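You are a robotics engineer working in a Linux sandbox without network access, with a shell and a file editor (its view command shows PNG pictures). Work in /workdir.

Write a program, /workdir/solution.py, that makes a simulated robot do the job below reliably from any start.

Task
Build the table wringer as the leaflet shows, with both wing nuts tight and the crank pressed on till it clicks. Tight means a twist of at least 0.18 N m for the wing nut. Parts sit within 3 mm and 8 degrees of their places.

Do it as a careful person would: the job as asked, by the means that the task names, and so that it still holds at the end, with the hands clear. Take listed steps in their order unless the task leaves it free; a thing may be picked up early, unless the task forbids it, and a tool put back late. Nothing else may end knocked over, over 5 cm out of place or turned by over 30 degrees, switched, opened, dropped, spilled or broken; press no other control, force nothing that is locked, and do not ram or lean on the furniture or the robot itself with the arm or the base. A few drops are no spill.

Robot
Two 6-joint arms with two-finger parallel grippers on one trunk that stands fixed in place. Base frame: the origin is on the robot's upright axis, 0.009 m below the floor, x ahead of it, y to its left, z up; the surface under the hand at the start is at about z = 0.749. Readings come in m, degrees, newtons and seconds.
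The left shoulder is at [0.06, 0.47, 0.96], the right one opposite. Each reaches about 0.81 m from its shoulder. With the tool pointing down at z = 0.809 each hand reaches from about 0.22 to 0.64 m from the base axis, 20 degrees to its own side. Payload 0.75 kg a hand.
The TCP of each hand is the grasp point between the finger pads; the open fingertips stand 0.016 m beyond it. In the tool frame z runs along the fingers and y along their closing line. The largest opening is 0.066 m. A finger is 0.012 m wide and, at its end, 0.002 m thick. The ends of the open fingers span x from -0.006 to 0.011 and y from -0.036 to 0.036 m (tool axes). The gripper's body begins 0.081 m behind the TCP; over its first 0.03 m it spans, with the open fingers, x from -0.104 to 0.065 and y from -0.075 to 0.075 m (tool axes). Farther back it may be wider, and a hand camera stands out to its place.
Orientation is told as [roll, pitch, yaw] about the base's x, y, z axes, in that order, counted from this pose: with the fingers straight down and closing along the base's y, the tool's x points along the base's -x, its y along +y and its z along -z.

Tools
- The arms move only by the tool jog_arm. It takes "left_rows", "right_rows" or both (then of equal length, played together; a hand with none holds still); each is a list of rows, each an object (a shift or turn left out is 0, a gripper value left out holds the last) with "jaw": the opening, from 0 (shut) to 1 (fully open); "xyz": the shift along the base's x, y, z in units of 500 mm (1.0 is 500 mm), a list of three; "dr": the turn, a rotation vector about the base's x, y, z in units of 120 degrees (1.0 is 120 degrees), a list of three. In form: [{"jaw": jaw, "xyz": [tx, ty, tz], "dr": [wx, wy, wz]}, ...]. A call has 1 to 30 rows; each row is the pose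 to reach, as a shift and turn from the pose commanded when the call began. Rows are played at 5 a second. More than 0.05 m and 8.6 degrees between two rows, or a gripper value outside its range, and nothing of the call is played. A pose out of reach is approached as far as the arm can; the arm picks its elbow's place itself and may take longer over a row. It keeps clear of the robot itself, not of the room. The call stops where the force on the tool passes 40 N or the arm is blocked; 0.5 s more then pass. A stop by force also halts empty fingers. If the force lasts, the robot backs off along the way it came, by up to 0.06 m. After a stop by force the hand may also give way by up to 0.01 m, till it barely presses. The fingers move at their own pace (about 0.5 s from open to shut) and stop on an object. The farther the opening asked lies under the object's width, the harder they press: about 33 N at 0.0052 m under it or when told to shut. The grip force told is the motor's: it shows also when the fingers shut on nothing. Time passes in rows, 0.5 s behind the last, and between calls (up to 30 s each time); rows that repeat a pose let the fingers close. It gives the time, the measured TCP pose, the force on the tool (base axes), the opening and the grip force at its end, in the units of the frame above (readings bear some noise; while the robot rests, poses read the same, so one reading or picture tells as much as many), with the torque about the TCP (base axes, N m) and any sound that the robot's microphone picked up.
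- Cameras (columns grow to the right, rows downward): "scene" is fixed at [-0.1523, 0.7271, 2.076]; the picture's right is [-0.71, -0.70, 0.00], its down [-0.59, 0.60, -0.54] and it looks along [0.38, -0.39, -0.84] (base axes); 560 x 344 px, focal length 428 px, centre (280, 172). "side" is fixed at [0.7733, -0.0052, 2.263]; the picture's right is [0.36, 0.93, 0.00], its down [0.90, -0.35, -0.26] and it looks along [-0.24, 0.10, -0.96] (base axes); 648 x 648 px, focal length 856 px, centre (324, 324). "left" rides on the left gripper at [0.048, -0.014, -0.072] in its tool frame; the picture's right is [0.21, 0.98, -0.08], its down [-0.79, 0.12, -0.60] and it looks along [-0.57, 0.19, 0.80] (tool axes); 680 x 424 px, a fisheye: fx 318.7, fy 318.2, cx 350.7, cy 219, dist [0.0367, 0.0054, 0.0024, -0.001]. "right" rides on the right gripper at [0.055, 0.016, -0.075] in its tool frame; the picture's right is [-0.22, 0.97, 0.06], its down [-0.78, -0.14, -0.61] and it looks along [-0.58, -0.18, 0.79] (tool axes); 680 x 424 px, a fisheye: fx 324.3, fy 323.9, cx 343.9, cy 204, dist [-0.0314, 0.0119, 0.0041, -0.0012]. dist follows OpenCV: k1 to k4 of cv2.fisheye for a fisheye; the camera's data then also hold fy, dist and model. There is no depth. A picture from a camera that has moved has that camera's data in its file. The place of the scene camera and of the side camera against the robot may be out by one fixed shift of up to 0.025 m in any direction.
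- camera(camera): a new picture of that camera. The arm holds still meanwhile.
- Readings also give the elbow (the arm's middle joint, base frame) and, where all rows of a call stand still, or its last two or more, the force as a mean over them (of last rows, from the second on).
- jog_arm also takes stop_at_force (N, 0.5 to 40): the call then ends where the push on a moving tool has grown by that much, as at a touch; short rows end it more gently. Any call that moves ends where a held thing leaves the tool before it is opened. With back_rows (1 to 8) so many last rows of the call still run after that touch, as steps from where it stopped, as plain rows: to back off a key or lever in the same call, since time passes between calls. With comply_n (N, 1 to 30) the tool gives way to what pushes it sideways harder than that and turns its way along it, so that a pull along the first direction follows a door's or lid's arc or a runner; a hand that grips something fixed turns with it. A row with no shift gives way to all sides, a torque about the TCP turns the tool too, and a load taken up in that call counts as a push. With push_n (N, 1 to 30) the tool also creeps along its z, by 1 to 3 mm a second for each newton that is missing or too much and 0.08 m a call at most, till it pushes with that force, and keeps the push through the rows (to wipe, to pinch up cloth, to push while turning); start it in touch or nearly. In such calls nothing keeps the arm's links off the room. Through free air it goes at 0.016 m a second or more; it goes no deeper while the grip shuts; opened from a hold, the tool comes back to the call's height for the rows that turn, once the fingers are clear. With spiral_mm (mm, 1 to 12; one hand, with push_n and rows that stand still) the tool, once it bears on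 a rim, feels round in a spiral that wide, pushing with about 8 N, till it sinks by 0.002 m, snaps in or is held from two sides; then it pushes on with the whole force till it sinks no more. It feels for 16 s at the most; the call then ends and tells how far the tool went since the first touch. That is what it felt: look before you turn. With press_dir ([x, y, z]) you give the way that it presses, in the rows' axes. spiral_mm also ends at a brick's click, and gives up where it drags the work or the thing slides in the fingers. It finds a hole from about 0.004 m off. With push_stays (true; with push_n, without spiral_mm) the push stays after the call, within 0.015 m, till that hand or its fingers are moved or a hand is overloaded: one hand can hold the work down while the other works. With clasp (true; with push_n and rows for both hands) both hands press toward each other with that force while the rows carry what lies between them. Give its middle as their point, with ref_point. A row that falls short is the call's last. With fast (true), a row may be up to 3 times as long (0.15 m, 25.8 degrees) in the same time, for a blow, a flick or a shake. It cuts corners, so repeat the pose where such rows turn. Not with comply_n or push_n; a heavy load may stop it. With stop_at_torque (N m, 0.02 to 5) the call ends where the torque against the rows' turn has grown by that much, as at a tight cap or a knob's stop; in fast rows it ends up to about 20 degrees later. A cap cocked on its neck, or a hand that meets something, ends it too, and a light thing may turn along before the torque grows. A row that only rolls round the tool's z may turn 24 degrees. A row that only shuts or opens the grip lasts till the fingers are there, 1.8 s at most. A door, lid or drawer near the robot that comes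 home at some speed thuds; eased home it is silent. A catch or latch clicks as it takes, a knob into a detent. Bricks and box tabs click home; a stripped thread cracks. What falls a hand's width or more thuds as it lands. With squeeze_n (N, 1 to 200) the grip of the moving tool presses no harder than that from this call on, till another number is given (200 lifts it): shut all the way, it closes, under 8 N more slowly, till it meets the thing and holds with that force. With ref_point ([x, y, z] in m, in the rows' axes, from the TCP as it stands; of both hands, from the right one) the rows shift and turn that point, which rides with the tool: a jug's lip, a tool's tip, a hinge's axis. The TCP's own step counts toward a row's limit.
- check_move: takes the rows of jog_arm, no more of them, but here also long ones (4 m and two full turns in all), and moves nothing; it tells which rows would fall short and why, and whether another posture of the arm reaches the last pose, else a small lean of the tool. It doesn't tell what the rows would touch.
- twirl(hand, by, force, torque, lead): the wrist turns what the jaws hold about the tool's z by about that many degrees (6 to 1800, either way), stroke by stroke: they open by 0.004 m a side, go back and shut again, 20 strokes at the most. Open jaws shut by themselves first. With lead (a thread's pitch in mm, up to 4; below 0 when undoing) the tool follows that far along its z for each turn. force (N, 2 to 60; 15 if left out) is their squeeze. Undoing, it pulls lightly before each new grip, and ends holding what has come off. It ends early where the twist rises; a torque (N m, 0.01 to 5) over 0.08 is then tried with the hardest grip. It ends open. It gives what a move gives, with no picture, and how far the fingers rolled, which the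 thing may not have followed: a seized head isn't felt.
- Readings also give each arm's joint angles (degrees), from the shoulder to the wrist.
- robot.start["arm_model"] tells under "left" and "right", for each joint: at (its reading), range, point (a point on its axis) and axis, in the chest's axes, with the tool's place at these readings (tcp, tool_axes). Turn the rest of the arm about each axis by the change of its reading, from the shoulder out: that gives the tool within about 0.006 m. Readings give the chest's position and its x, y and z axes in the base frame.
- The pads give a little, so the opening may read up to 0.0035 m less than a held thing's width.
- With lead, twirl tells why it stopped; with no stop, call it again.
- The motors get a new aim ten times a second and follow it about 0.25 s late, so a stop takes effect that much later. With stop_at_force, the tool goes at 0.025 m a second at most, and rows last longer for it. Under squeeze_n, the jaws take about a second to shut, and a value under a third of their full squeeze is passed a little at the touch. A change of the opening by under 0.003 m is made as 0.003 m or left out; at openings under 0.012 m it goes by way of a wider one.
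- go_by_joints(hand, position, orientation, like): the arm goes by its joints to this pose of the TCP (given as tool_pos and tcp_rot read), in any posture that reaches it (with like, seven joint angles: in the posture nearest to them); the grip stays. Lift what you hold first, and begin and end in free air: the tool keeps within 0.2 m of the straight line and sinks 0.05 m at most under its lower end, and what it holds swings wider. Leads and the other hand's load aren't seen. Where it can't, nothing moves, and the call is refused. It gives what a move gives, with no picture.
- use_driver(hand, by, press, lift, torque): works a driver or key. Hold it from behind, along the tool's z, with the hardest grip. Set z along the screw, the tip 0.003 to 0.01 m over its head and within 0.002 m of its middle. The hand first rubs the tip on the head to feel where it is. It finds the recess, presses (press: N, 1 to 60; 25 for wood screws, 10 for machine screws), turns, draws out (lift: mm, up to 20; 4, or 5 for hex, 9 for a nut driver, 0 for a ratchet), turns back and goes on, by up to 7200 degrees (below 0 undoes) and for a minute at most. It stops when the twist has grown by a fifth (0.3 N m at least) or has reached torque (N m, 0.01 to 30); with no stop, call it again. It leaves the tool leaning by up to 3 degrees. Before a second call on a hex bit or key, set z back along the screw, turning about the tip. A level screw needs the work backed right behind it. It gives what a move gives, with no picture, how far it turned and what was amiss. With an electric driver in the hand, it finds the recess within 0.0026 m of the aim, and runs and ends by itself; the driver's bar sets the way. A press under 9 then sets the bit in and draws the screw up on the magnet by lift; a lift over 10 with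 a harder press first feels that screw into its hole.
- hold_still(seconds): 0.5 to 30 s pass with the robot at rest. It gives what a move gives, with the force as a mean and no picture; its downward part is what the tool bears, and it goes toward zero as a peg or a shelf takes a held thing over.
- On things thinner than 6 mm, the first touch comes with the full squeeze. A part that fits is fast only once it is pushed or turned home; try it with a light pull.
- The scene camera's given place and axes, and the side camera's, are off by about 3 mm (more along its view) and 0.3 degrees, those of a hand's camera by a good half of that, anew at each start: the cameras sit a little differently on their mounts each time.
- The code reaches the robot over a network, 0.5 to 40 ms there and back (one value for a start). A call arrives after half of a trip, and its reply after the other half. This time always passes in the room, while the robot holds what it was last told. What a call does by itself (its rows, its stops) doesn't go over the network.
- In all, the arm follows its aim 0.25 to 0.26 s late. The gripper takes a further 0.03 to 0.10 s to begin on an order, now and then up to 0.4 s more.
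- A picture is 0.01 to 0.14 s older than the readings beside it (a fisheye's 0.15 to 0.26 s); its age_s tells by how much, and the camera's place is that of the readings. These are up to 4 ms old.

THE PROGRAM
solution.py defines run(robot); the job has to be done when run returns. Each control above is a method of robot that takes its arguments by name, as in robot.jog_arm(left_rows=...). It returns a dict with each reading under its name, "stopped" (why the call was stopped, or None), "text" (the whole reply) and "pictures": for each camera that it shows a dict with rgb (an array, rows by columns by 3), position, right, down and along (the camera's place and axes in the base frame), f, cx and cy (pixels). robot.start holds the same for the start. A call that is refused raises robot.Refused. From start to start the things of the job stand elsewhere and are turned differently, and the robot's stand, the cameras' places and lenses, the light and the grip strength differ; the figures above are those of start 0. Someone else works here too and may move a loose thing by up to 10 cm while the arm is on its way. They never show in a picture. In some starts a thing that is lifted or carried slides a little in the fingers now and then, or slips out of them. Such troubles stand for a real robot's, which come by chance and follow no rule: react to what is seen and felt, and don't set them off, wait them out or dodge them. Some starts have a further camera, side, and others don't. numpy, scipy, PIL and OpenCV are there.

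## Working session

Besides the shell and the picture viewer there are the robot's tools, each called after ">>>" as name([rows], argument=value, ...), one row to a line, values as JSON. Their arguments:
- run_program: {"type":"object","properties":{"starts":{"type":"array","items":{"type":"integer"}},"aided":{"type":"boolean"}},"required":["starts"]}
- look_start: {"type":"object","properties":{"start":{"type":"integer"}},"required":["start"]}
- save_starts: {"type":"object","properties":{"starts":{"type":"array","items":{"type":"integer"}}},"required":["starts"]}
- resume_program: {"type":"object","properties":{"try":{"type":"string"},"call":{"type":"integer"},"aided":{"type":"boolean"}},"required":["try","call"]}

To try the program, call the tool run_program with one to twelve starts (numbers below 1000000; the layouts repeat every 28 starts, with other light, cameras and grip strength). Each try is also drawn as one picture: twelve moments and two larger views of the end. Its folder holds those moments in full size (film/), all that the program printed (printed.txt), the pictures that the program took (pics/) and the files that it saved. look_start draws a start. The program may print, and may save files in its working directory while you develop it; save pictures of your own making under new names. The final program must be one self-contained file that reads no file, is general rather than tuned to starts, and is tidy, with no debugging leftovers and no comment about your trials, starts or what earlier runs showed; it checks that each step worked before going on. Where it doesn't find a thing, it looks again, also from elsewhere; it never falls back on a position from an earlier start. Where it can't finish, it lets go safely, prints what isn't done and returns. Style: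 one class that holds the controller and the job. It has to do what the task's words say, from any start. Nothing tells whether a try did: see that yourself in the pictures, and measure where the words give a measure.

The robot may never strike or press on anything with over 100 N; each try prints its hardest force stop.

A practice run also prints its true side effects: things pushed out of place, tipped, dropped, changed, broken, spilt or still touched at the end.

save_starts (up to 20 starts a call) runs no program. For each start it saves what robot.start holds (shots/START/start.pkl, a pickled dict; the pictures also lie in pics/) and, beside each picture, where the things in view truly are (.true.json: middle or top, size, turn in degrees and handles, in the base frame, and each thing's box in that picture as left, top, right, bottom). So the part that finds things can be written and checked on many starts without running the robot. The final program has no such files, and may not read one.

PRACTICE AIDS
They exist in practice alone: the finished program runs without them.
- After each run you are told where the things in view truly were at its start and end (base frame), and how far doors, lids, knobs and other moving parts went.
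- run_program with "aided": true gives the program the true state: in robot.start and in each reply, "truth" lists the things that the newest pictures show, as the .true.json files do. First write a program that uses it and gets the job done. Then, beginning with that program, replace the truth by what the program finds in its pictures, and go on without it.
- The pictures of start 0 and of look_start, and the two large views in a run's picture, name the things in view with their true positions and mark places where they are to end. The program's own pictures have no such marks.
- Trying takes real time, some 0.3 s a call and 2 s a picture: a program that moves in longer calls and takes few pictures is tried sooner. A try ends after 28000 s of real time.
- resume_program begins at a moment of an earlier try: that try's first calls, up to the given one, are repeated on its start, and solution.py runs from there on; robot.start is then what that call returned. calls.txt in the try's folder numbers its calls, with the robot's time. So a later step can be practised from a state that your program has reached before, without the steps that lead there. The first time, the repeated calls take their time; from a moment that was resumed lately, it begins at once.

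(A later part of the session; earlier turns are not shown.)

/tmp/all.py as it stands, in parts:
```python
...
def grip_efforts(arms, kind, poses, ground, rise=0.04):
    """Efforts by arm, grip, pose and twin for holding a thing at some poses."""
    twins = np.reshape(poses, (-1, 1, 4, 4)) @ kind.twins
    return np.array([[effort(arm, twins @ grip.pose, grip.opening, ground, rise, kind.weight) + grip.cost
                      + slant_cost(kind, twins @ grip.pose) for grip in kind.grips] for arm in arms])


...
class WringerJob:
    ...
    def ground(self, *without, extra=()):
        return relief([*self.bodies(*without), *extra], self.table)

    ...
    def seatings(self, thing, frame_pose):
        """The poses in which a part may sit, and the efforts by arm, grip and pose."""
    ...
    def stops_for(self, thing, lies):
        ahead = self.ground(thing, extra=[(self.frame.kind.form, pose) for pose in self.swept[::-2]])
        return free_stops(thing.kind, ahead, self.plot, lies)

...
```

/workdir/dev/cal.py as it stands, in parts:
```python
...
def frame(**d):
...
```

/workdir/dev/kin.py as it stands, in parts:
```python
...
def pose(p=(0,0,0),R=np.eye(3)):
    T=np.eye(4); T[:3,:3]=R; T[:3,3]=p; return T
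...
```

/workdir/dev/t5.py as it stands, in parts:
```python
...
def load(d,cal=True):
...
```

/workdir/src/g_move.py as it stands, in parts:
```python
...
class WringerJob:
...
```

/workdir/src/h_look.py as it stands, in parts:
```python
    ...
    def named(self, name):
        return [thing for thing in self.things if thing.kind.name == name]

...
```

```bash
cd /workdir/dev; ./sb 065 | cut -c1-2500; python fin.py 065
```

```text
== 065_start18
; 267 <grey1>; 282 STOP the force on the tool pas; 282 it jams [advance>insert>lower]; 334 <bras1>; 344 STOP the held thing left the t; 344 it has slipped out of the fingers [travel>follow>follow]; 500 <bar1>; 508 STOP the held thing left the t; 508 it has slipped out of the fingers [withdraw>follow>follow]; 542 <wing1>; Stopped at wing nut: it takes too many attempts; 796 <end>
== 065_start24
; 58 <plac>; 157 STOP the held thing left the t; 160 it has slipped out of the fingers [push>follow>follow]; 165 the frame is not where it was [draw_frame_near>pull_frame>see_frame]; 185 STOP the held thing left the t; 188 it has slipped out of the fingers [push>follow>follow]; 423 <crea1>; 441 STOP the force on the tool pas; 441 it jams [advance>insert>lower]; 515 <bras1>; 518 it is not where it was [advance>grasp>see_lying]; 550 STOP the held thing left the t; 550 thud; 550 it has slipped out of the fingers [travel>follow>follow]; 826 <wing-1>; 861 its thread does not catch [fit_part>advance>start_nut]; 865 STOP the held thing left the t; 865 thud; 875 it has moved [fit_part>advance>grasp](+4); 901 it is not held as it should be [fit_part>advance>check_load]; 972 it is nowhere to be seen [persist>fit_part>search_again]; 991 it is out of reach [advance>grasp>travel](+3); 1001 it has moved [fit_part>advance>grasp]; 1142 <cran1>; 1245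 snap; 2334 it takes too many attempts [fit_part>press_crank>persist]; The wringer is built.; 2586 <end>
== 065_start25
; 60 <plac>; 70 STOP the held thing left the t; 70 it has slipped out of the fingers [travel>follow>follow]; 344 <crea1>; 346 it has moved [fit_part>advance>grasp]; 407 <grey1>; 416 STOP the held thing left the t; 416 it has slipped out of the fingers [withdraw>follow>follow]; 434 STOP the held thing left the t; 434 it has slipped out of the fingers [travel>follow>follow]; 899 <cran1>; 980 snap; The wringer is built.; 1044 <end>
== 065_start26
; 313 <grey1>; 322 STOP the held thing left the t; 322 it has slipped out of the fingers [withdraw>follow>follow]; 435 <bras-1>; 443 STOP the held thing left the t; 443 it has slipped out of the fingers [withdraw>follow>follow]; 603 <wing1>; 651 its thread does not catch [fit_part>advance>start_nut]; 676 it has slipped in the fingers [start_nut>check_load>see_load]; 735 STOP the held thing left the t; 735 it has slipped out of the fingers [line>follow>follow]; 963 <cran1>; 1059 snap; The wringer is built.; 1259 <end>
== 065_start3
; 427 <buff1>; 432 it has just moved [fit_part>advance>grasp]; 436 it is not where it was [advance>grasp>see_lying]; 522 <wing1>; 522 no hand can get at it [fit_part>next_leg>odd_pinch](+1); 649 <wing-1>; 653 no hand can get at it [fit_part>next_leg>odd_pinch](+19); Stopped at wing nut: no hand can get at it; 770 <end>
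== 065_start5
; 376 <buff-1>; 379 it has moved [fit_part>advance>grasp](+1); 441 <wing1>; 486 STOP the held thing left the t; 486 thud; 486 it has slipped out of the fingers [line>follow>follow]; 492 it is not on its stud [persist>fit_part>tighten]; 610 <wing-1>; 680 it is nowhere to be seen [persist>fit_part>search_again](+15); 1772 no hand can get at it [fit_part>next_leg>odd_pinch](+1); 1883 it is nowhere to be seen [persist>fit_part>search_again](+1); Stopped at wing nut: it is nowhere to be seen; 1958 <end>
== 065_start9
; 62 <plac>; 213 STOP the held thing left the t; 213 it has slipped out of the fingers [travel>follow>follow]; 291 STOP the arm was blocked; the (+1); 473 <grey1>; 925 STOP the held thing left the t; 925 it has slipped out of the fingers [withdraw>follow>follow]; Stopped at grey roller: it has slipped out of the fingers; 1079 <end>
065_start18 pan 1.6 bea 0.9 bea 1.1 cre 2.8[ 2.6 -0.9  0.5] gre 1.5 bra 2.7[ 0.9  0.2 -2.5] bra 2.9[ 1.3 -0.8 -2.5] buf 1.7 buf 2.4[ 0.4 -2.  -1.3] bar 1.2 win 265.4[  61.8 -146.2 -212.7] win 436.4[ 351.8 -146.2 -212.7] cra 54.3[54.3  0.   0. ]
065_start24 pan 1.3 bea 0.5 bea 0.5 cre 2.9[2.2 0.9 1.8] gre 2.4[-1.9 -1.2  0.9] bra 2.3[-0.6  0.9 -2. ] bra 2.3[ 0.3  1.1 -2. ] buf 2.2 buf 1.4 bar 1.4 win 0.4 win 0.6 cra 1.2
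065_start25 pan 2.4[1.5 1.6 0.8] bea 0.8 bea 0.8 cre 1.1 gre 1.1 bra 2.4[ 0.3  0.5 -2.3] bra 2.4[ 0.   0.5 -2.3] buf 1.6 buf 1.8 bar 1.4 win 1.1 win 0.7 cra 1.1
065_start26 pan 2.3 bea 1.2 bea 0.9 cre 2.3 gre 1.8 bra 1.8 bra 1.7 buf 1.7 buf 0.6 bar 1.6 win 0.5 win 0.1 cra 0.6
065_start3 pan 2.3 bea 0.6 bea 0.7 cre 1.9 gre 1.8 bra 2.0 bra 2.7[-0.3  1.8 -2. ] buf 2.0 buf 2.0 bar 1.6 win 0.6 win 290.5[290.5   0.   -0.4] cra 523.5[-523.5    0.     0. ]
065_start5 pan 1.4 bea 1.2 bea 1.1 cre 1.6 gre 1.2 bra 2.9[-1.5  0.4 -2.4] bra 2.5[-0.4  0.1 -2.4] buf 2.3 buf 1.4 bar 1.0 win 1.1 win 181.1[  50.   -12.  -173.7] cra 466.4[466.4   0.    0. ]
065_start9 pan 1.7 bea 0.4 bea 0.6 cre 1.5 gre 3.1[-2.9  0.9  0.9] bra 639.3[ 622.3  -59.1 -134. ] bra 923.1[ 911.4  -59.1 -134. ] buf 387.6[-286.7 -196.2 -171.8] buf 260.8[   2.5 -196.2 -171.8] bar 312.3[-244.9   26.2 -192. ] win 552.2[ 378.2 -342.5 -211. ] win 779.2[ 667.4 -342.5 -211. ] cra 524.0[524.   0.   0.]
```

```bash
cd /workdir/dev; ./lo 065_start18 542 796 'lying|grasp|down' | cut -c1-150 | head -60; cat ../src/i_plan.py
```

```text
 0 0 == checkpoint find cpu 0
 542 836 frame frame s56 w47 n96 [0.9 0.6 -0.6 0.2 -0.3 0.1] 
 542 836 seated bar s65 w60 n133 [0.4 1 1 -0.1 -0.1 0 ] 
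 542 836 SEAT bar [-0.9 0.4 1.5 -0.3 -0.1 0.1] [-0.2 1 1.3] tilt 0 yaw -101.0 z [0.934, 0.949]
 542 836 == checkpoint wing1 cpu 124
 542 836 LEG wing left cost 1.2 at [239.7 42.4 752.4] tilt 20 odd
 556 858 LEG wing left cost 1.1 at [235 88.3 751.4] tilt 20 odd
 568 874 LEG wing left cost 1.1 at [235 88.3 751.4] tilt 20 odd
 581 890 LEG wing left cost 1.1 at [235 88.3 751.4] tilt 20 odd
 594 905 LEG wing left cost 1.1 at [235 88.3 751.4] tilt 20 odd
 607 921 LEG wing left cost 1.1 at [235 88.3 751.4] tilt 20 odd
 619 936 LEG wing left cost 1.1 at [235 88.3 751.4] tilt 20 odd
 631 952 LEG wing left cost 1.1 at [235 88.3 751.4] tilt 20 odd
 644 967 LEG wing left cost 1.1 at [235 88.3 751.4] tilt 20 odd
 658 984 LEG wing left cost 1.1 at [235 88.3 751.4] tilt 20 odd
 671 1000 LEG wing left cost 1.1 at [235 88.3 751.4] tilt 20 odd
 683 1016 LEG wing left cost 1.1 at [235 88.3 751.4] tilt 20 odd
 695 1031 LEG wing left cost 1.1 at [235 88.3 751.4] tilt 20 odd
 708 1047 LEG wing left cost 1.1 at [235 88.3 751.4] tilt 20 odd
 721 1063 LEG wing left cost 1.1 at [235 88.3 751.4] tilt 20 odd
 734 1080 LEG wing left cost 1.1 at [235 88.3 751.4] tilt 20 odd
 746 1095 LEG wing left cost 1.1 at [235 88.3 751.4] tilt 20 odd
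 758 1110 LEG wing left cost 1.1 at [235 88.3 751.4] tilt 20 odd
 770 1125 LEG wing left cost 1.1 at [235 88.3 751.4] tilt 20 odd
 782 1140 LEG wing left cost 1.1 at [235 88.3 751.4] tilt 20 odd
Stopped at wing nut: it takes too many attempts Not done: wing nut, wing nut, crank
 796 1160 == checkpoint end cpu 177

    # ------------------------------------------------------------ planning

    def ground(self, *without, extra=()):
        return relief([*self.bodies(*without), *extra], self.table)

    def surroundings(self, *also):
        """The relief without the wringer."""
        return self.ground(self.frame, *(thing for thing in self.things if thing.kind.name in STAGES),
                           extra=[(thing.kind.form, thing.pose) for thing in also])

    def seatings(self, thing, frame_pose):
        """The poses in which a part may sit, and the efforts by arm, grip and pose."""
        name = thing.kind.name
        lined_up, _, let_go = np.array(STAGES[name]) * self.scale * MM
        seats = seat_of(name, thing.end, self.scale) @ turns_at_seat(name)
        ground = self.ground(thing, self.frame, extra=[(self.frame.kind.form, frame_pose)])
        efforts = grip_efforts(self.arms.values(), thing.kind, frame_pose @ short_of(name, seats, let_go),
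                               ground, 0.01 + (name != "crank") * (lined_up - let_go))
        efforts[:, [not grip.seats for grip in thing.kind.grips]] = np.inf
        if name == "crank":
            before = grip_efforts(self.arms.values(), thing.kind, frame_pose @ shift(lined_up) @ seats, ground, 0.015)
            efforts = np.maximum(efforts, before) + swing_cost(seats)[:, None]
        return (seats[:, None] @ thing.kind.twins).reshape(-1, 4, 4), efforts.reshape(*efforts.shape[:2], -1)

    def next_leg(self, thing):
        """Plans a part's way to its seat, or out of the way of the frame if that is to move."""
        arms, ground, clearing = list(self.arms.values()), self.ground(thing), len(self.swept) > 0
        goal = self.swept[-1] if clearing else self.frame.pose
        final = self.seatings(thing, goal)[1].min(-1)
        if np.isinf(final.min()) and not clearing:
            raise Setback("no hand can reach its seat")
        thing.pose = shift(z=max(0, self.table - corners_of(thing)[:, 2].min())) @ thing.pose
        tipped = thing.pose[2, :3] @ thing.kind.lies[0][2, :3] < 0.7
        try:
            return relay(arms, thing, self.stops_for(thing, 4 if tipped else 1),
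                         np.minimum(final, 20) if clearing else final, ground,
                         self.ground(thing, extra=[(self.frame.kind.form, goal)]), clearing)
        except Setback:
            if thing.kind.name == "bar" and grip_efforts(arms, thing.kind, thing.pose, ground).min() > 30:
                return bar_slide(arms, thing, ground, self.plot)
            if not thing.kind.small and thing.kind.name != "crank":
                raise
        overhead = [other for other in self.things if "roller" in other.kind.name and other.seated
                    and berth(middle(thing), corners_of(self.frame)) < 0]
        try:
            return odd_pinch(arms, thing, self.ground(thing, *overhead))
        except Setback:
            self.lose(thing)
            raise

    def stops_for(self, thing, lies):
        ahead = self.ground(thing, extra=[(self.frame.kind.form, pose) for pose in self.swept[::-2]])
        return free_stops(thing.kind, ahead, self.plot, lies)

    def next_pulls(self):
        loose = [thing for thing in self.things if thing.kind.name in STAGES]
        rollers = [thing for thing in loose if "roller" in thing.kind.name]
        fixed = self.ground(self.frame, *(thing for thing in loose if "roller" not in thing.kind.name))
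        return plan_tow(self.arms["left"], self.frame, self.kinds, self.scale, fixed,
                        self.ground(self.frame), self.plot, np.array([middle(t) for t in rollers]))

    def in_the_way(self):
        """The loose parts that the frame would meet or shut in, in the order to move them."""
        outer = self.frame.kind.form.corners[:8]
        rims, found = apply_each(np.array([self.frame.pose, *self.swept]), outer), []
        for thing in self.things:
            if thing.pose is None or thing.kind.name not in STAGES or "roller" in thing.kind.name:
                continue
            points = apply(thing.pose, sketch(thing.kind.form))
            gaps = [berth(points, rim).min() for rim in rims]
            if min(gaps) < min(0.01, gaps[0] - 0.003) or gaps[-1] < min(0.03, gaps[0] - 0.003):
                found.append(thing)
            elif gaps[-1] < min(0.07, gaps[0]) or not thing.kind.small:
                later = self.ground(thing, self.frame, extra=[(self.frame.kind.form, self.swept[-1])])
                if grip_efforts(self.arms.values(), thing.kind, thing.pose, later).min() > 7:
                    found.append(thing)
        return sorted(found, key=lambda thing: (not thing.kind.small, -thing.kind.form.radius))
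```

```bash
cd /workdir; cat src/f_plan.py
```

```text
# ---------------------------------------------------------------- room on the table

CELL, MAP_CORNER, MAP_SIZE = 2.5 * MM, np.array([-0.1, -1.0]), np.array([460, 880])
MARGINS = np.array([1.5, 4, 7, 12, 20, 32]) * MM


def level(pose, height):
    """The pose with the same place and heading that stands upright at a height."""
    return shift(*pose[:2, 3], height) @ rz(heading(pose[:3, 0]))


def grid(step, height):
    x, y = np.mgrid[0.17:0.9:step, -0.85:1.1:step]
    return np.dstack([x, y, np.full_like(x, height)])


def middle(thing):
    return apply(thing.pose, thing.kind.form.centre)


def corners_of(thing):
    return apply(thing.pose, thing.kind.form.corners)


def berth(points, corners):
    """How far, seen from above, points lie outside the hull of some corners."""
    sides = ConvexHull(corners[:, :2]).equations
    return (points[..., :2] @ sides[:, :2].T + sides[:, 2]).max(-1)


def sketch(form, count=60):
    """A few points spread over a shape's edges."""
    points = np.vstack([form.corners, form.points, form.rims[:, :3] - form.rims[:, 6:7] * [0, 0, 1]
                        * np.abs(form.rims[:, 3:4])])
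    chosen, far = [], norm(points - form.centre)
    while len(chosen) < count and far.max() > 0.011:
        chosen.append(points[far.argmax()])
        far = np.minimum(far if len(chosen) > 1 else np.inf, norm(points - chosen[-1]))
    return np.array(chosen)


def cells_of(points):
    return np.clip((points[..., :2] - MAP_CORNER) / CELL + 0.5, 0, MAP_SIZE - 1).astype(np.int32)


def relief(bodies, table):
    """Heights of the table, the robot's stand and the bodies, widened by each of the margins."""
    x, y = MAP_CORNER[:, None, None] + CELL * np.mgrid[:MAP_SIZE[0], :MAP_SIZE[1]]
    heights = np.where((x < 0.18) & (np.abs(y) < 0.64), 0.85, table).astype(np.float32)
    heights[np.hypot(x - 0.06, np.abs(y) - 0.47) < 0.085] = 1.0
    for form, pose in bodies:
        cells = cells_of(apply(pose, form.corners))
        area = tuple(slice(a, b + 1) for a, b in zip(cells.min(0), cells.max(0)))
        eye = apply(pose, form.centre) + [0, 0, 60]
        beams = unit(np.dstack([x[area], y[area], 0 * x[area] + table]).reshape(-1, 3) - eye)
        top = eye[2] + cast(form, apply(inv(pose), eye), beams @ pose[:3, :3])[0] * beams[:, 2]
        top = np.where(top > table, np.maximum(top, table + 6 * MM), table)
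        heights[area] = np.maximum(heights[area], top.reshape(x[area].shape))
    discs = [np.uint8(np.hypot(*np.mgrid[-13:14, -13:14]) <= m / CELL + 0.5) for m in MARGINS]
    return Record(table=table, tops=np.dstack([cv2.dilate(heights, disc) for disc in discs])
                  .reshape(-1, len(MARGINS)))


def headroom(ground, points):
    """For each set of points and each margin, the least height above the relief."""
    cells = cells_of(points)
    tops = ground.tops[cells[..., 0] * MAP_SIZE[1] + cells[..., 1]]
    return (points[..., 2:].astype(np.float32) - tops).min(-2)


def clearance(ground, points):
    """For each set of points, by how many of the margins it is clear of the relief."""
    return (headroom(ground, points) > 0.8 * MARGINS).sum(-1)


def finger_points(opening):
    sections = [(16, -2.6, 7.6, 0, 2), (8, -5.4, 9.2, 1, 5.5), (0, -8.2, 10.8, 1.5, 9),
                (-12, -12.5, 13.2, 3, 14), (-30, -19, 17, 4, 22), (-44, -25, 26, 3, 31),
                (-62, -31, 28, 3, 35)]
    return np.array([(x, side * (opening / MM / 2 + y), z) for z, x0, x1, y0, y1 in sections
                     for side in SIDES for x, y in ((x0, y0), (x0, y1), (x1, y0), (x1, y1),
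                                                    ((x0 + x1) / 2, y1))]) * MM


def palm_points():
    across = np.interp(np.linspace(-108, 72, 9), [-108, -45, 45, 72], [32, 77, 77, 36])
    points = [(x, y, -60) for x in (32, 51, 70) for y in (-34, -12, 12, 34)]
    for x, half in zip(np.linspace(-108, 72, 9), across):
        points += [(x, y, -78) for y in np.linspace(-half, half, round(half / 11) + 1)]
        points += [(x, side * half, z) for side in SIDES for z in (-112, -145)]
    return np.array(points) * MM


def prod_poses():
    """Poses in which a corner of the shut fingertips pushes on a shaft's end, clear of the cheek.

    The end lies at the origin and faces along x.
    """
    tools = np.array([rz(way) @ rx(lean) @ rz(roll) @ DOWN for way in range(-10, 191, 10)
                      for lean in (40, 50, 60, 70) for roll in range(-180, 1, 30)])
    tips = apply_each(tools, MM * np.array([(x, y, 16) for x in (-2.6, 7.6) for y in (-1.5, 1.5)]))
    corners = tips[np.arange(len(tips)), tips[..., 0].argmin(1)]
    tools = shift(*-(corners + (tips.mean(1) - corners) * [0, 0.25, 0.25]).T) @ tools
    for points, face, width in ((finger_points(0), -0.005, 0.042), (PALM, 0.012, 0.052)):
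        x, y, _ = apply_each(tools, points).T
        tools = tools[((x > face) | (np.abs(y) > width)).all(0)]
    return tools


PALM = palm_points()
PRODS = prod_poses()


def arm_points(tools, joints):
    """Points on the gripper's body and under the forearm."""
    waist, slope = np.radians(joints[..., 0]), np.radians(joints[..., 1] + joints[..., 2])
    along = np.stack([np.cos(waist) * np.sin(slope), np.sin(waist) * np.sin(slope), np.cos(slope)], -1)
    aside = np.stack([-np.sin(waist), np.cos(waist), 0 * waist], -1)
    axes = np.stack([along, aside, np.cross(aside, along)], -2)
    forearm = np.array([(-back, y, 0.04) for back in np.arange(0, 0.23, 0.028) for y in (-0.03, 0, 0.03)])
    wrist = apply_each(tools, np.array([[0, 0, -HAND]]))
    return np.concatenate([apply_each(tools, PALM), wrist + forearm @ axes], -2)


def effort(arm, tools, opening, ground, rise=0.04, weight=0):
    """How awkward it is for an arm to bring its tool to each pose; infinite where it cannot."""
    joints = solve(arm, tools)
    room = np.minimum(leeway(joints), leeway(solve(arm, shift(z=rise) @ tools)) + 2)
    cost = np.where(room > 0, 4 * np.exp(-np.maximum(room, 0) / 6) + 2 * (1 + tools[..., 2, 2]), np.inf)
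    cost += np.maximum([2 * (joints[..., 1] - 64), (np.abs(joints[..., 3]) - 105) / 5,
                        (26 - joints[..., 4]) / 3], 0).sum(0)
    if weight:
        spare = payload(joints) - weight
        cost += np.where(spare > -0.3, 40 * np.exp(-3 * np.maximum(spare, -0.3)), np.inf)
    can = np.isfinite(cost)
    fingers = headroom(ground, apply_each(tools[can], finger_points(opening))) > -1.5 * MM
    cost[can] += np.array([np.inf, 3, 1, 0.3, 0, 0, 0])[fingers.sum(-1)]
    can = np.isfinite(cost)
    body = clearance(ground, arm_points(tools[can], joints[can]))
    cost[can] += np.array([np.inf, 8, 3, 1.2, 0.4, 0, 0])[body]
    return cost


def grip_efforts(arms, kind, poses, ground, rise=0.04):
    """Efforts by arm, grip, pose and twin for holding a thing at some poses."""
    twins = np.reshape(poses, (-1, 1, 4, 4)) @ kind.twins
    return np.array([[effort(arm, twins @ grip.pose, grip.opening, ground, rise, kind.weight) + grip.cost
                      + slant_cost(kind, twins @ grip.pose) for grip in kind.grips] for arm in arms])


def slant_cost(kind, tools):
    """The fingers close level, unless they hold something round."""
    round_thing = "roller" in kind.name or kind.name == "crank"
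    return np.where(round_thing | (np.abs(tools[..., 2, 1]) < 0.25), 0, np.inf)


def relay(arms, thing, stops, final, ground, later, must_stop):
    """The first leg of the easiest way to get a thing into a grip from which it can be seated.

    final holds the effort of seating by arm and grip; on the way the thing may be put down at
    any of the stops, for another grip or the other arm.
    """
    here = grip_efforts(arms, thing.kind, thing.pose, ground)[:, :, 0] + thing.grudges
    onward = final + (np.inf if must_stop else 0)
    if (here.min(-1) + onward).min() > 9:
        there = grip_efforts(arms, thing.kind, stops.poses, later)
        if "roller" in thing.kind.name:
            sliding = Record(**{**vars(thing.kind), "weight": 0})
            ends = grip_efforts(arms, sliding, stops.poses[:len(stops.poses) // 3], later, 0.02)
            there = np.maximum(there, ends[:, :, stops.settles])
        holding, least = final, there.min(-1)
        for _ in range(4):
            lying_there = (least + holding[..., None]).min((0, 1))[stops.settles]
            through = least + lying_there + stops.costs + 5
            holding = np.minimum(final, through.min(-1, initial=np.inf))
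        onward = np.minimum(onward, through.min(-1, initial=np.inf))
    total = here + onward[..., None]
    a, g, t = np.unravel_index(total.argmin(), total.shape)
    if np.isinf(total.min()):
        raise Setback("no grip is within reach")
    leg = Record(arm=arms[a], grip=thing.kind.grips[g], twin=thing.kind.twins[t], choice=(a, g),
                 stop=None, lifts=True, cost=total.min())
    if must_stop or onward[a, g] < final[a, g]:
        i = through[a, g].argmin()
        twin = thing.kind.twins[there[a, g, i].argmin()]
        leg.stop, leg.settled = stops.poses[i] @ twin, stops.poses[stops.settles[i]]
    return leg


def odd_pinch(arms, thing, ground):
    """The easiest way to pinch a small thing about its middle, whichever way it is turned."""
    points, best = apply(thing.pose, sketch(thing.kind.form)), Record(cost=np.inf)
    boss = {"wing nut": (0, 0, 0.007), "crank": (0, 0, 0.013)}.get(thing.kind.name)
    centre = apply(thing.pose, boss or thing.kind.form.centre)
    points = points[norm(points - centre) < 0.036]
    dice = np.random.default_rng(thing.failures)   # after a failure, it tries another way
    for yaw in range(0, 360, 10):
        extent = apply(rz(-yaw), points - centre)[:, 1]
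        opening = min(np.ptp(extent) + 0.009, OPEN)
        tools = (shift(*centre) @ rz(yaw) @ shift(y=(extent.min() + extent.max()) / 2)
                 @ ry(np.arange(-55, 56, 5)) @ DOWN @ inv(TIP))
        for arm in arms:
            costs = effort(arm, tools, opening, ground, 0.02) + 30 * opening
            costs += dice.uniform(0, min(thing.failures // 2, 3), len(tools))
            if costs.min() < best.cost:
                grip = Record(pose=inv(thing.pose) @ tools[costs.argmin()], width=None, opening=opening)
                best = Record(arm=arm, grip=grip, twin=SAME, stop=None, lifts=True, cost=costs.min())
    if np.isinf(best.cost):
        raise Setback("no hand can get at it")
    return best


def bar_slide(arms, bar, ground, plot):
    """A way to slide the bar by a corner of its head to where it can be lifted by its middle."""
    scale, centre, legs = bar.kind.form.high[0] / 155, middle(bar), []
    steps = [np.append(rz(way)[:3, 0] * length, [0, 0, turn]) for way in range(0, 360, 30)
             for length in (0.05, 0.1, 0.15) for turn in (0, 0.5, -0.5)]
    paths = np.array([[moved(bar.pose, t * step) for t in (0.2, 0.4, 0.6, 0.8, 1)] for step in steps])
    points = apply_each(paths, sketch(bar.kind.form) * [1, 1, 0])
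    stops = paths[(headroom(ground, points)[..., 1] > -0.005).all(1) & within(points, plot, 0).all((1, 2)), -1]
    onward = np.minimum(grip_efforts(arms, bar.kind, stops, ground).min((0, 1, 3)), 100 * stops[:, 0, 3])
    lugs = [grip for x in SIDES for y in SIDES for grip in pinches((x * CHEEK, y * 26, 7.5), rz(90), 40)]
    for arm, grip in ((arm, grip) for grip in sized(lugs, scale / MM) for arm in arms):
        costs = effort(arm, np.vstack([[bar.pose], stops]) @ grip.pose, grip.opening, ground, 0.01)
        legs += [Record(arm=arm, grip=grip, twin=SAME, stop=stop, lifts=False, cost=cost)
                 for stop, cost in zip(stops, costs[0] + costs[1:] + onward) if np.isfinite(cost)]
    if not legs:
        raise Setback("no hand can get at it")
    return min(legs, key=lambda leg: leg.cost + 5 * norm(leg.stop[:3, 3] - centre))


def free_stops(kind, ground, plot, lies=1, count=1000):
    """Poses on the bare table in which a thing may be put down, most of them between the arms.

    Each settles into one of them: a nut rights itself, and a roller is slid on along its axis.
    """
    dice, roller = np.random.default_rng(0), "roller" in kind.name
    x, y, yaw, luck = dice.uniform([0.2, -0.5, 0, 0], [0.75, 1, 360, 1], (40 * count, 4)).T
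    nearer, farther = (np.hypot(x - 0.06, np.abs(y) + side * 0.47) for side in (-1, 1))
    keep = (nearer < 0.66) & ((farther < 0.7) | (luck < (0.12 if kind.small or roller else 1)))
    order = np.argsort(roller * np.where(luck < 0.015, 0, nearer + farther)[keep], kind="stable")
    places = (shift(x[keep], y[keep], ground.table) @ rz(yaw[keep]))[order]
    lies = [shift(z=kind.form.high[2])] if roller else kind.lies[:lies + (kind.name in ("crank", "wing nut"))]
    points = np.vstack([apply(lie, sketch(kind.form)) for lie in lies]) * [1, 1, 0]

    def costs_at(places):
        spread = apply_each(places, np.vstack([points, points[:24] * [1, 0.2, 0]]))
        free = (headroom(ground, spread) > -2 * MM).sum(1) * within(spread, plot, 0.04 * kind.small).all(1)
        return np.where(free >= 4 + kind.small, (6 - free) * 0.7, np.inf)

    places = places[np.isfinite(costs_at(places))][:count * (1 + roller) // len(kind.twins) // len(lies)]
    landings = [(lie, 0, i) for i, lie in enumerate(lies)]
    if kind.name == "wing nut":
        landings += [(shift(z=abs(lean) / 8 * MM) @ ry(lean), (lean / 12) ** 2, 1) for lean in (10, -10, 18, -18)]
    if roller:
        landings += [(shift(x) @ lies[0], 8 + costs_at(places @ shift(x)), 0) for x in (0.14, -0.14)]
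    return Record(poses=np.vstack([places @ lie for lie, _, _ in landings]),
                  costs=np.hstack([costs_at(places) + cost for _, cost, _ in landings]),
                  settles=np.hstack([np.arange(len(places)) + i * len(places) for _, _, i in landings]))


def raised(arm, joints, height):
    """The posture with the tool that much higher, drawn in as far as the arm's reach demands."""
    if not height:
        return joints
    pose = shift(z=height) @ forward(arm.name, joints)
    wrist = pose[:3, 3] - HAND * pose[:3, 2] - SHOULDER[arm.name]
    most = np.sqrt(max(0.598 ** 2 - wrist[2] ** 2, 0.01))
    pose[:2, 3] -= unit(wrist[:2]) * max(0, norm(wrist[:2]) - most)
    return np.clip(postures(arm.name, pose), JOINT_LOW, JOINT_HIGH)


def way_off(arm, tool, ground):
    """The direction in which a tool best leaves a pose: back along itself, or else more upwards."""
    ways = unit(np.linspace(-tool[:3, 2], [0, 0, 1], 4))
    tools = np.array([shift(*ways.T * far) @ tool for far in (0.025, 0.05, 0.075)])
    clear = clearance(ground, arm_points(tools, solve(arm, tools))).min(0)
    return ways[np.minimum(clear, 4).argmax()]


def safest_route(arm, goal, carried, ground):
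    """Postures from the arm's aim to the goal that keep the hand and its load off the relief.

    It also gives the clearance of each step.
    """
    heights = (0, 0.04, 0.1, 0.17, 0.26)
    ups, downs = ([raised(arm, joints, height) for height in heights
                   if not height or forward(arm.name, joints)[2, 3] + height < ground.table + 0.42]
                  for joints in (arm.aim, goal))

    def leg(a, b):
        path = np.linspace(a, b, 2 + int(norm((b - a) * [1, 1, 0.6, 0.4, 0.4, 0.3]) / 1.5))
        tools = biased(arm.name, arm.bias, path)
        points = np.concatenate([apply_each(tools, carried), arm_points(tools, path)], 1)
        clear = clearance(ground, points)
        risk = np.array([400, 60, 25, 10, 4, 2, 1])[clear]
        return Record(cost=(risk[1:] + risk[:-1]) @ norm(np.diff(points, axis=0)).max(1),
                      path=path[1:], clear=clear[1:])

    climbs, descents = ([leg(a, b) for a, b in zip(ups, ups[1:])],
                        [leg(b, a) for a, b in zip(downs, downs[1:])])
    legs = min(([*climbs[:i], leg(ups[i], downs[j]), *descents[:j][::-1]]
                for i, j in np.ndindex(len(ups), len(downs))),
               key=lambda legs: sum(leg.cost for leg in legs))
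    return np.vstack([arm.aim, *(leg.path for leg in legs)]), np.hstack([leg.clear for leg in legs])


def seat_of(name, end, scale):
    """Where a part belongs, in the frame's axes; end tells which cheek it goes to."""
    x, y, z = {"pan": (0, 0, 7), "bearing": (CHEEK, 0, SLOT_FLOOR), "cream roller": (0, 0, 80.5),
               "grey roller": (0, 0, 120.5), "brass block": (CHEEK, 0, 125.5),
               "buffer": (CHEEK, 0, 160), "bar": (0, 0, POST_TOP),
               "wing nut": (CHEEK, STUD, POST_TOP + 14), "crank": (158.5, 0, 80.5)}[name]
    return shift(*np.array([x * end, y, z]) * scale * MM) @ ry(90 * (name == "crank"))


def turns_at_seat(name):
    """The turns about its own z that a part is free to have at its seat."""
    return rz(np.arange(0, 360, 15)) if name in ("wing nut", "crank") else SAME[None]


def swing_cost(cranks):
    """Let go with its handle high, a crank that is not yet home would swing off."""
    return 12 * np.maximum(cranks[..., 2, 0] + 0.7, 0)


def short_of(name, seat, distance):
    """The pose in which a part has that far left to go to its seat, in the frame's axes."""
    return (shift(x=distance) if name == "crank" else shift(z=distance)) @ seat


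def misfit(name, pose, place):
    """The gap from a place to a part's pose in the frame's axes, but for the turn that is free."""
    if name in ("pan", "bearing", "brass block", "bar"):
        return gap(pose, place)
    axis = 0 if "roller" in name else 2
    return np.append((pose - place)[:3, 3], np.cross(place[:3, axis], pose[:3, axis]))


def sits(kind, error):
    if kind.name == "pan":   # anywhere in its pocket, but not with an edge on the rim
        highest = error[2] + np.abs(error[3:5]) @ kind.form.high[1::-1]
        return norm(error[:2]) < 3.2 * MM and highest < 3.5 * MM
    return norm(error[:3]) < 2.6 * MM and norm(error[3:]) < np.radians(6)
STAGES = {"pan": (14, 6, 0), "bearing": (127, 119.7, 62), "cream roller": (112, 92, 0),
          "grey roller": (72, 52, 0), "brass block": (61, 54.2, 0), "buffer": (26, 11.5, 0),
          "bar": (33, 26.3, 0), "wing nut": (19, 12.3, 0), "crank": (45.5, 21.5, 5)}
```

```bash
cd /workdir/dev; ./lo 065_start18 542 582 | cut -c1-150 | tail -n +5; grep -n "LEG wing" ../runs/065_start18/out.txt | head -5; echo; ./lo 065_start3 521 660 'lower|frame frame|lineup' | cut -c1-150 | head -70; cat ../src/k_fasten.py | sed -n 1,75p
```

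```text
 542 836 == checkpoint wing1 cpu 124
 542 836 LEG wing left cost 1.2 at [239.7 42.4 752.4] tilt 20 odd
 544 844 lying wing s38 w33 n93 [3.6 0.2 -2.1 -1.4 -7.1 -4 ] 
 546 846 lying wing s38 w35 n97 [-0.7 0.1 -0.8 0.2 0.9 0.2] 
 549 850 grasp wing [0.2 0.6 0.1 -0.2 0.1 0.1] 
 554 856 down wing [1.5 -1.1 -0.4 -0.2 -0.3 0.2] 
 556 858 LEG wing left cost 1.1 at [235 88.3 751.4] tilt 20 odd
 558 861 lying wing s41 w35 n91 [2.2 -4.1 -1.4 -1.4 -2.8 2.6] 
 560 863 lying wing s38 w32 n100 [-1.1 0.2 -1.1 -0.9 0.4 0.8] 
 561 865 grasp wing [0.7 0 0.4 0.2 -0.2 -0.2] 
 566 871 down wing [0.2 0.5 -1.8 0.1 0.1 -0.1] 
 568 874 LEG wing left cost 1.1 at [235 88.3 751.4] tilt 20 odd
 570 876 lying wing s40 w32 n92 [0.6 -1.8 -1.2 -1.5 -2.9 -2.6] 
 572 878 lying wing s37 w34 n93 [-0.5 -0.2 -0.9 -0.3 0.8 0.1] 
 574 881 grasp wing [-0.8 -0.2 1.3 -0.2 -0.1 -0.1] 
 579 887 down wing [0.7 0 -1.3 -0.2 0.1 0.1] 
 581 890 LEG wing left cost 1.1 at [235 88.3 751.4] tilt 20 odd
Stopped at wing nut: it takes too many attempts Not done: wing nut, wing nut, crank
13:  63  110 LEG wing  left cost 1.5 at [357.3 270.8 752.6] tilt 10 odd
355: 542  836 LEG wing  left cost 1.2 at [239.7  42.4 752.4] tilt 20 odd
360: 556  858 LEG wing  left cost 1.1 at [235.   88.3 751.4] tilt 20 odd
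365: 568  874 LEG wing  left cost 1.1 at [235.   88.3 751.4] tilt 20 odd
370: 581  890 LEG wing  left cost 1.1 at [235.   88.3 751.4] tilt 20 odd

 0 0 == checkpoint find cpu 0
 522 800 seated bar s62 w62 n156 [0.7 0.9 -0.9 0.2 0.2 -0.1] 
 522 800 SEAT bar [1.3 -0.5 -0.5 0.6 0.1 -0.1] [1.4 -0.2 1.1] tilt 0 yaw 141.0 z [0.939, 0.954]
 522 800 == checkpoint wing1 cpu 118
 522 800 SETBACK no hand can get at it [fit_part>next_leg>odd_pinch]
 532 825 SETBACK no hand can get at it [fit_part>next_leg>odd_pinch]
 534 832 LEG wing right cost 9.0 at [404.9 -253.5 754.9] tilt 30 [371.9 84.4 748.6]
 537 839 lying wing s27 w24 n66 [0.8 2.1 -0.5 3.3 3.3 -0.4] 
 539 841 lying wing s26 w28 n68 [0.1 -0.9 -0.3 -1.5 -3.4 -1 ] 
 541 843 grasp wing [0.8 -0.3 -0.7 -0.1 0.3 0.1] 
 544 846 load wing s48 w47 n62 [-0.4 0.2 0.2 -0.1 -0.6 0.1] dw -2.0
 546 850 load wing s45 w43 n57 [0.2 0.1 0.3 0 2.7 -0.5] dw -2.0
 548 853 down wing [0.1 0.1 -1.8 0.1 -0.1 0 ] 
 550 856 LEG wing left cost 0.1 at [371.9 84.4 758 ] tilt 0 seat
 553 863 lying wing s37 w34 n107 [0.3 3.7 0 -0.1 -0.9 -3.6] 
 555 865 lying wing s40 w35 n120 [-0.2 0.1 -0.2 -0.2 1.1 -0.4] 
 556 867 grasp wing [-0.2 -1.1 0 0 0 0.1] 
 559 869 load wing s53 w48 n92 [0.8 -0.1 1 0 -1 0.3] dw -2.0
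 561 874 load wing s47 w45 n93 [0 0.1 0.2 0.3 -0.2 0.3] dw -2.0
 563 875 load wing s45 w46 n91 [0 0 -0.1 0.4 0.3 0.1] dw -2.0
 567 885 load wing s50 w49 n95 [1.7 -0.2 6 0.2 0.7 -0.1] dw -2.0
 567 885 pulltest 6.4 wing [-1.3 0.2 -6.7 -0.8 -0.7 0 ] 
 572 893 nut wing s40 w40 n114 [0.3 0.2 -1.4 0 -0.1 51.4] 
 575 898 boss w14.6 wing [-0.1 -1.8 3.2 -0.2 0.4 0.2] 
 576 900 twist 0.02 wing [-0.1 -1.9 -2.3 -0.3 0.5 -0.2] 
 577 901 twist 0.04 wing [0.1 -2.1 -2.6 -0.2 0.5 -0.2] 
 578 903 twist 0.04 wing [0.1 -2.3 -2.5 -0.2 0.5 -0.2] 
 579 904 twist 0.05 wing [0.1 -2.2 -2.4 -0.1 0.4 0 ] 
 582 910 boss w14.6 wing [-1.1 -1.1 5.5 -0.1 -0.1 0 ] 
 583 912 twist 0.00 wing [0.3 -0.3 0.4 -0.3 0.6 -0.1] 
 584 914 twist 0.05 wing [1.1 -0.9 -0.1 -0.4 0.4 -0.1] 
 585 915 twist 0.05 wing [1.5 -2.1 0 -0.3 0.4 -0.3] 
 586 917 twist 0.05 wing [0.9 -3.2 -0.2 -0.4 0.3 -0.3] 
 589 923 boss w14.6 wing [-1.6 -0.9 4.4 -0.2 0 0.1] 
 590 924 twist 0.00 wing [0.3 -0.3 -0.1 0 0.5 -0.4] 
 591 926 twist 0.00 wing [1.4 -0.7 -0.3 0 0.5 -0.4] 
 592 927 twist 0.06 wing [2 -2.2 -0.5 -0.1 0.4 -0.2] 
 593 929 twist 0.09 wing [1.3 -3.5 -0.5 -0.2 0.1 -0.3] 
 596 935 boss w14.6 wing [-0.2 -1.6 4.4 -0.2 0.3 -0.3] 
 597 936 twist 0.01 wing [0.2 -1.1 0 -0.2 0.1 -0.2] 
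 598 938 twist 0.01 wing [0.7 -1.5 0.1 -0.2 0.5 -0.1] 
 599 940 twist 0.03 wing [0.8 -2.2 -0.1 0 0.5 -0.4] 
 600 941 twist 0.03 wing [0.2 -2.6 -0.1 0 0 -0.3] 
 603 947 boss w14.6 wing [-1.1 -0.9 3.6 0.1 0.1 -0.4] 
 604 949 twist 0.00 wing [0.3 -0.3 -0.3 -0.2 0.4 0.3] 
 605 950 twist 0.01 wing [1.3 -0.8 -0.3 0 0.3 -0.1] 
 606 952 twist 0.07 wing [1.7 -2.1 -0.5 -0.3 0.2 0.3] 
 607 953 twist 0.07 wing [1 -3.3 -0.4 -0.2 0 -0.2] 
 610 960 boss w14.6 wing [-1.9 -0.1 1.9 0 0.2 0.1] 
 611 961 twist 0.00 wing [-0.2 0.9 -1.2 -0.1 0.6 0.6] 
 612 963 twist 0.00 wing [1.9 -0.2 -1.3 -0.2 0.4 0.6] 
 613 964 twist 0.03 wing [2.3 -2.1 -1.3 -0.4 0.2 0.1] 
 614 966 twist 0.03 wing [1.8 -4.1 -1.3 -0.6 0.2 0.1] 
 617 972 boss w14.6 wing [-0.7 -1.6 2.8 -0.3 0 0.3] 
 618 973 twist 0.02 wing [0.2 -1.3 -0.3 -0.2 0.4 0.1] 
 619 975 twist 0.02 wing [0.9 -1.6 -0.7 0 0.6 -0.5] 
 620 976 twist 0.06 wing [1 -2 -0.7 -0.1 0.5 0.2] 
 621 978 twist 0.10 wing [0.5 -2.5 -0.8 -0.2 0.2 0.2] 
 625 985 boss w14.6 wing [-0.8 -1.4 2.2 0.3 -0.1 0.1] 
 626 986 twist 0.00 wing [0.3 -1.1 0 -0.1 0.6 0.2] 
 627 988 twist 0.02 wing [0.7 -1.4 -0.3 0 0.5 0.4] 
 628 989 twist 0.02 wing [0.9 -2.2 -0.3 -0.1 0.5 -0.5] 
 629 991 twist 0.05 wing [0.5 -2.7 -0.4 0 0.4 -0.1] 
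 632 997 boss w14.6 wing [-0.9 -1.1 1.2 0.2 0.2 0 ] 
 633 998 twist 0.00 wing [0.2 -0.5 -0.8 -0.4 0.4 0.1] 
 634 1000 twist 0.04 wing [1.2 -1.2 -1 -0.5 0.3 0.2] 
 635 1001 twist 0.04 wing [1.2 -2 -1 -0.4 0.3 0 ] 
 636 1003 twist 0.04 wing [0.7 -2.9 -1.1 -0.5 0 0 ] 
 639 1009 boss w14.6 wing [-0.3 -1.7 0.1 -0.5 0.2 0.2] 
 640 1010 twist 0.03 wing [0.2 -1.5 -1 -0.4 0.5 0.2] 

    # ------------------------------------------------------------ nuts and crank

    def turn(self, arm, nut, grip, *angles, free=False):
        """Rolls the tool clockwise about a nut's axis; gives the twist that it then exerts."""
        self.line(arm, *nut @ rz(-np.array(angles, float)) @ grip, pace=0.07, free=free)
        return -read_tool(self.reply, arm.name)[:3, 2] @ self.reply[arm.name + "_moment"]

    def start_nut(self, arm, seat):
        """Turns a nut, held by the tips of its wings, onto its stud until it bears a pull."""
        lined_up, entry, _ = np.array(STAGES["wing nut"]) * self.scale * MM
        seats = seat @ rz(np.arange(0, 360, 5))
        seat = seats[np.abs(solve(arm, self.frame.pose @ seats @ inv(arm.hold))[:, 5] + 155).argmin()]
        misses = sum(nut.failures for nut in self.named("wing nut") if not nut.seated)
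        aim = shift(*rz(152 * misses)[:2, 0] * MM * (misses > 2)) @ seat
        self.travel(arm, self.frame.pose @ shift(z=lined_up + 0.012) @ aim @ inv(arm.hold))
        base = self.line_up(arm, shift(z=lined_up) @ aim)
        pressed, grip = base @ shift(z=entry - 0.008) @ aim, inv(arm.hold)
        angles = np.arange(0, 311, 10)
        free = leeway(solve(arm, shift(z=0.012) @ pressed @ rz(-angles) @ grip)) > -3
        most = angles[np.cumprod(free) > 0].max(initial=0)
        if most < 240:
            raise Setback("it sits askew in the fingers")
        self.lower(arm, base, aim, entry + 0.002, entry - 0.008, pace=0.004)
        self.turn(arm, pressed, grip, most / 3, most * 2 / 3, most)
        resting = arm.tool
        self.line(arm, shift(z=0.01) @ resting, pace=0.006, free=False)
        base = self.see_frame(self.check_load(arm))
        self.trace("pulltest %.1f" % (gap(arm.tool, resting)[2] * 1e3), None, arm.load, misfit("wing nut", inv(base) @ arm.load.pose, shift(z=entry) @ seat))
        if gap(arm.load.pose, base @ seat)[2] > entry + 0.001:
            raise Setback("its thread does not catch")
        self.line(arm, resting, pace=0.006, free=False)
        self.leave_at(arm, shift(z=THREAD) @ self.frame.pose @ seat)

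    def tighten(self, nut):
        """Runs a nut down by its boss; where that slips, the fingers' edges drive its wings."""
        arm, opening = self.arms["left"], nut.kind.grips[0].opening
        seat, grip = seat_of("wing nut", nut.end, self.scale), shift(z=0.0095) @ DOWN @ inv(TIP)
        height = max(gap(nut.pose, self.frame.pose @ seat)[2], 0)
        seat = seat @ rz(solve(arm, self.frame.pose @ seat @ grip)[5])   # its angles are the wrist's
        self.travel(arm, shift(z=height + 0.03) @ self.frame.pose @ seat @ grip, opening)
        view = self.look(arm)
        seat = self.see_frame(view) @ seat
        seat = level(seat, seat[2, 3])
        found = max((track(view, expect(nut.kind.form, seat @ shift(z=height) @ rz(yaw), (1, 1, 2, 0.3, 0.3, 8)),
                           self.bodies(nut), 300) for yaw in range(0, 180, 20)), key=lambda f: f.score)
        self.trace("nut", view, nut, found)
        if found.score < 0.2:
            self.lose(nut)
            raise Setback("it is not on its stud")
        roll, twist = wrap(heading(seat[:3, 0]) - heading(found.pose[:3, 0]) + 150, 180) - 60, 0
        self.turn(arm, seat @ shift(z=height + 0.03), grip, roll, free=True)
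        for _ in range(22):
            axis = seat @ shift(z=height)
            self.turn(arm, axis, grip, (arm.joints[5] + roll) / 2, roll, free=True)
            self.settle(arm, axis @ rz(-roll) @ grip, 2, 1)
            self.set_jaws(arm, 0)
            self.trace("boss w%.1f" % (arm.width * 1e3), None, nut, gap(arm.tool, seat @ rz(-roll) @ grip))
            if not 0.008 <= arm.width < 0.02:
                raise Setback("the fingers missed its boss")
            twist = 0
            while twist < TIGHT and roll < (60 if twist < SNUG else 152):
                roll += 45 if twist < SNUG else 8
                twist = max(twist, self.turn(arm, axis, grip, roll))
                self.trace("twist %.2f" % twist, None, nut, gap(arm.tool, axis @ rz(-roll) @ grip))
            self.set_jaws(arm, opening)
            nut.pose = axis @ rz(90 - roll + 38 * (twist >= TIGHT))
            if twist >= TIGHT:
                break
            roll -= 180 if twist < SNUG else 195
            height = max(height - PITCH / 2, 0)
        self.withdraw(arm, back=0.04)
        if twist < TIGHT:
            raise Setback("it does not get tight")
        return True
```

```bash
cd /workdir/dev; cat lib.py; cat > q21.py <<'E'
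from lib import *
import glob
for run,ck in (('065_start18','end'),('065_start3','wing1'),('065_start3','end')):
    J=WringerJob.__new__(WringerJob); J.__dict__.update(pickle.load(open(glob.glob(f'/workdir/runs/{run}/ck_{ck}_*.pkl')[0],'rb')))
    print(run,J.scale,J.table,J.frame.pose[:3,3])
    for t in J.named('wing nut'):
        if t.pose is None: print('none',t.last_seen); continue
        if t.seated: continue
        print(np.round(t.pose,3).tolist(),t.failures,t.end)
        g=J.ground(t); fin=J.seatings(t,J.frame.pose)[1].min(-1)
        print(' final',fin.min(1))
        here=grip_efforts(J.arms.values(),t.kind,t.pose,g)[:,:,0].min(-1); print(' here',here.round(1))
        st=J.stops_for(t,1); print(' stops',len(st.poses))
E
python q21.py
```

```text
import sys,time,glob,os,re
from util import *
SRC=''.join(open(f).read() for f in sorted(glob.glob('/workdir/src/*.py'))); open('/tmp/all.py','w').write(SRC); exec(compile(SRC,'/tmp/all.py','exec'))
np.set_printoptions(suppress=True,precision=2,linewidth=200)
def tr(L,name):
    out=[]
    for r in L:
        for t in r['truth']:
            if name in t['name'] and not any(norm(np.subtract(t['centre'],u['centre']))<.004 for u in out): out.append(t)
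    return out
def tpose(o): return shift(*o['centre'][:2],o['foot_top_z'][0])@rz(o['yaw'])
def draw(v,items,z=2,crop=None,gam=.7,others=()):
    im=zoom((255*(v.rgb[...,::-1]/255.)**gam).astype(np.uint8),z); c=(340*z,212*z)
    for n,(form,T) in enumerate(items):
        o=edges_in(v,form,T,list(others)+[it for m,it in enumerate(items) if m!=n],1.5)
        for p in o.pixels: cv2.circle(im,tuple(np.round((p+.5)*z-.5).astype(int).tolist()),1 if z>=2 else 0,[(255,0,255),(255,255,0),(0,0,255)][n%3],-1)
        if n==0: c=project(v.lens,apply(inv(v.pose)@T,form.centre))*z
    return cv2.getRectSubPix(im,crop,(float(c[0]),float(c[1]))) if crop else im
def label(im,t): cv2.putText(im,t,(3,14),0,.45,(0,0,0),3); cv2.putText(im,t,(3,14),0,.45,(255,255,255),1); return im
def loadrun(pat,ck='end'):
    d=sorted(glob.glob('/workdir/runs/'+pat))[-1]; J=WringerJob.__new__(WringerJob); J.__dict__.update(pickle.load(open(sorted(glob.glob(d+'/ck_%s*'%ck))[-1],'rb')))
    V,seen=pickle.load(open(d+'/views.pkl','rb')); J.dir=d
    for h in HANDS:
        F=sorted(glob.glob(d+'/pics/*%s*.png'%h),key=lambda f:[int(a) for a in re.findall(r'\d+',os.path.basename(f))]); W=[v for v in V if v.hand==h]
        for v,f in zip(W,F[len(F)-len(W):]): v.file=f
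    J.kinds=make_kinds(J.scale); WringerJob.trace=lambda *a:None
    for t in J.things:
        if t.kind.name in STAGES or t is J.frame: t.kind=J.kinds[t.kind.name]
    return J,V,seen
def dev(J,v):
    if v.rgb is None: v.rgb=np.ascontiguousarray(cv2.imread(v.file)[...,::-1])
    return J.develop(v)
def topview(J,S,st=.003):
    x,y=np.mgrid[.95:.12:-st,1.0:-.75:-st]; im=np.ascontiguousarray((np.exp(mosaic(S,np.dstack([x,y,0*x+J.table]))[0])-8).astype(np.uint8)[...,::-1]); px=lambda p:(round((1.0-p[1])/st),round((.95-p[0])/st))
    cv2.polylines(im,[np.array([px(apply(J.plot,[a*.35,b*.7,0])) for a,b in((1,1),(1,-1),(-1,-1),(-1,1))])],True,(0,0,255),1)
    for t in J.things:
        if t.pose is not None:
            cv2.polylines(im,[cv2.convexHull(np.array([px(p) for p in corners_of(t)]))],True,(255,0,255),1)
            if getattr(t.kind,'small',0): cv2.putText(im,t.kind.name[:2],px(middle(t)+[0,-.025,0]),0,.4,(255,0,0),1)
    return im
PAL=np.float32([(0,0,0),(90,90,90),(0,200,0),(255,0,255),(20,70,130),(0,220,255),(0,0,255),(200,255,200),(255,120,0),(255,255,255),(60,0,0)])
def oddsim(v): return np.clip(v.odds/255.@PAL,0,255).astype(np.uint8)
065_start18 1.0639100005131272 0.7428332727552615 [0.48 0.3  0.74]
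[[-0.004, 0.999, 0.051, 0.234], [0.087, 0.052, -0.995, 0.1], [-0.996, 0.0, -0.087, 0.752], [0.0, 0.0, 0.0, 1.0]] 0 1
 final [0.05  inf]
 here [[inf inf inf inf inf inf inf inf inf inf inf inf inf inf inf inf inf inf inf inf inf inf inf inf inf inf inf inf inf inf inf inf inf inf inf inf inf inf]
 [inf inf inf inf inf inf inf inf inf inf inf inf inf inf inf inf inf inf inf inf inf inf inf inf inf inf inf inf inf inf inf inf inf inf inf inf inf inf]]
 stops 1500
[[0.001, 1.0, -0.016, 0.31], [0.087, -0.016, -0.996, 0.139], [-0.996, 0.0, -0.087, 0.754], [0.0, 0.0, 0.0, 1.0]] 0 1
 final [0.05  inf]
 here [[inf inf inf inf inf inf inf inf inf inf inf inf inf inf 1.9 inf inf 1.9 0.7 0.5 0.5 0.7 0.3 0.1 0.1 0.3 0.1 0.  0.  0.1 2.5 2.3 2.3 2.5 8.9 1.3 1.3 8.9]
 [inf inf inf inf inf inf inf inf inf inf inf inf inf inf 4.2 inf inf 4.2 0.8 0.7 0.7 0.8 inf 9.2 9.2 inf inf inf inf inf inf inf inf inf inf inf inf inf]]
 stops 1500
065_start3 1.07569398268443 0.7463042820579339 [0.45 0.46 0.75]
[[0.052, -0.644, -0.763, 0.216], [-0.061, -0.765, 0.641, 0.551], [-0.997, 0.013, -0.08, 0.755], [0.0, 0.0, 0.0, 1.0]] 0 1
 final [ 0. inf]
 here [[inf inf inf inf inf inf inf inf inf inf inf inf inf inf inf inf inf inf inf inf inf inf inf inf inf inf inf inf inf inf inf inf inf inf inf inf inf inf]
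 [inf inf inf inf inf inf inf inf inf inf inf inf inf inf inf inf inf inf inf inf inf inf inf inf inf inf inf inf inf inf inf inf inf inf inf inf inf inf]]
 stops 1500
[[-0.062, -0.742, 0.668, 0.397], [-0.066, 0.671, 0.739, -0.262], [-0.996, 0.002, -0.091, 0.755], [0.0, 0.0, 0.0, 1.0]] 0 1
 final [ 0. inf]
 here [[ inf  inf  inf  inf  inf  inf  inf  inf  inf  inf  inf  inf  inf  inf  inf  inf  inf  inf  inf  inf  inf  inf  inf  inf  inf  inf  inf  inf  inf  inf  inf  inf  inf  inf  inf  inf  inf  inf]
 [ inf  inf  inf  inf  inf  inf  inf  inf  inf  inf  inf  inf  inf  inf  inf  inf  inf  inf  inf  0.5  0.5  inf  3.7  0.1  0.1  3.7  1.8  0.   0.   1.8  6.   5.5  5.5  6.  11.9  9.4  9.4 11.9]]
 stops 1500
065_start3 1.07569398268443 0.7463042820579339 [0.45 0.46 0.75]
none [0.21 0.56 0.75]
```

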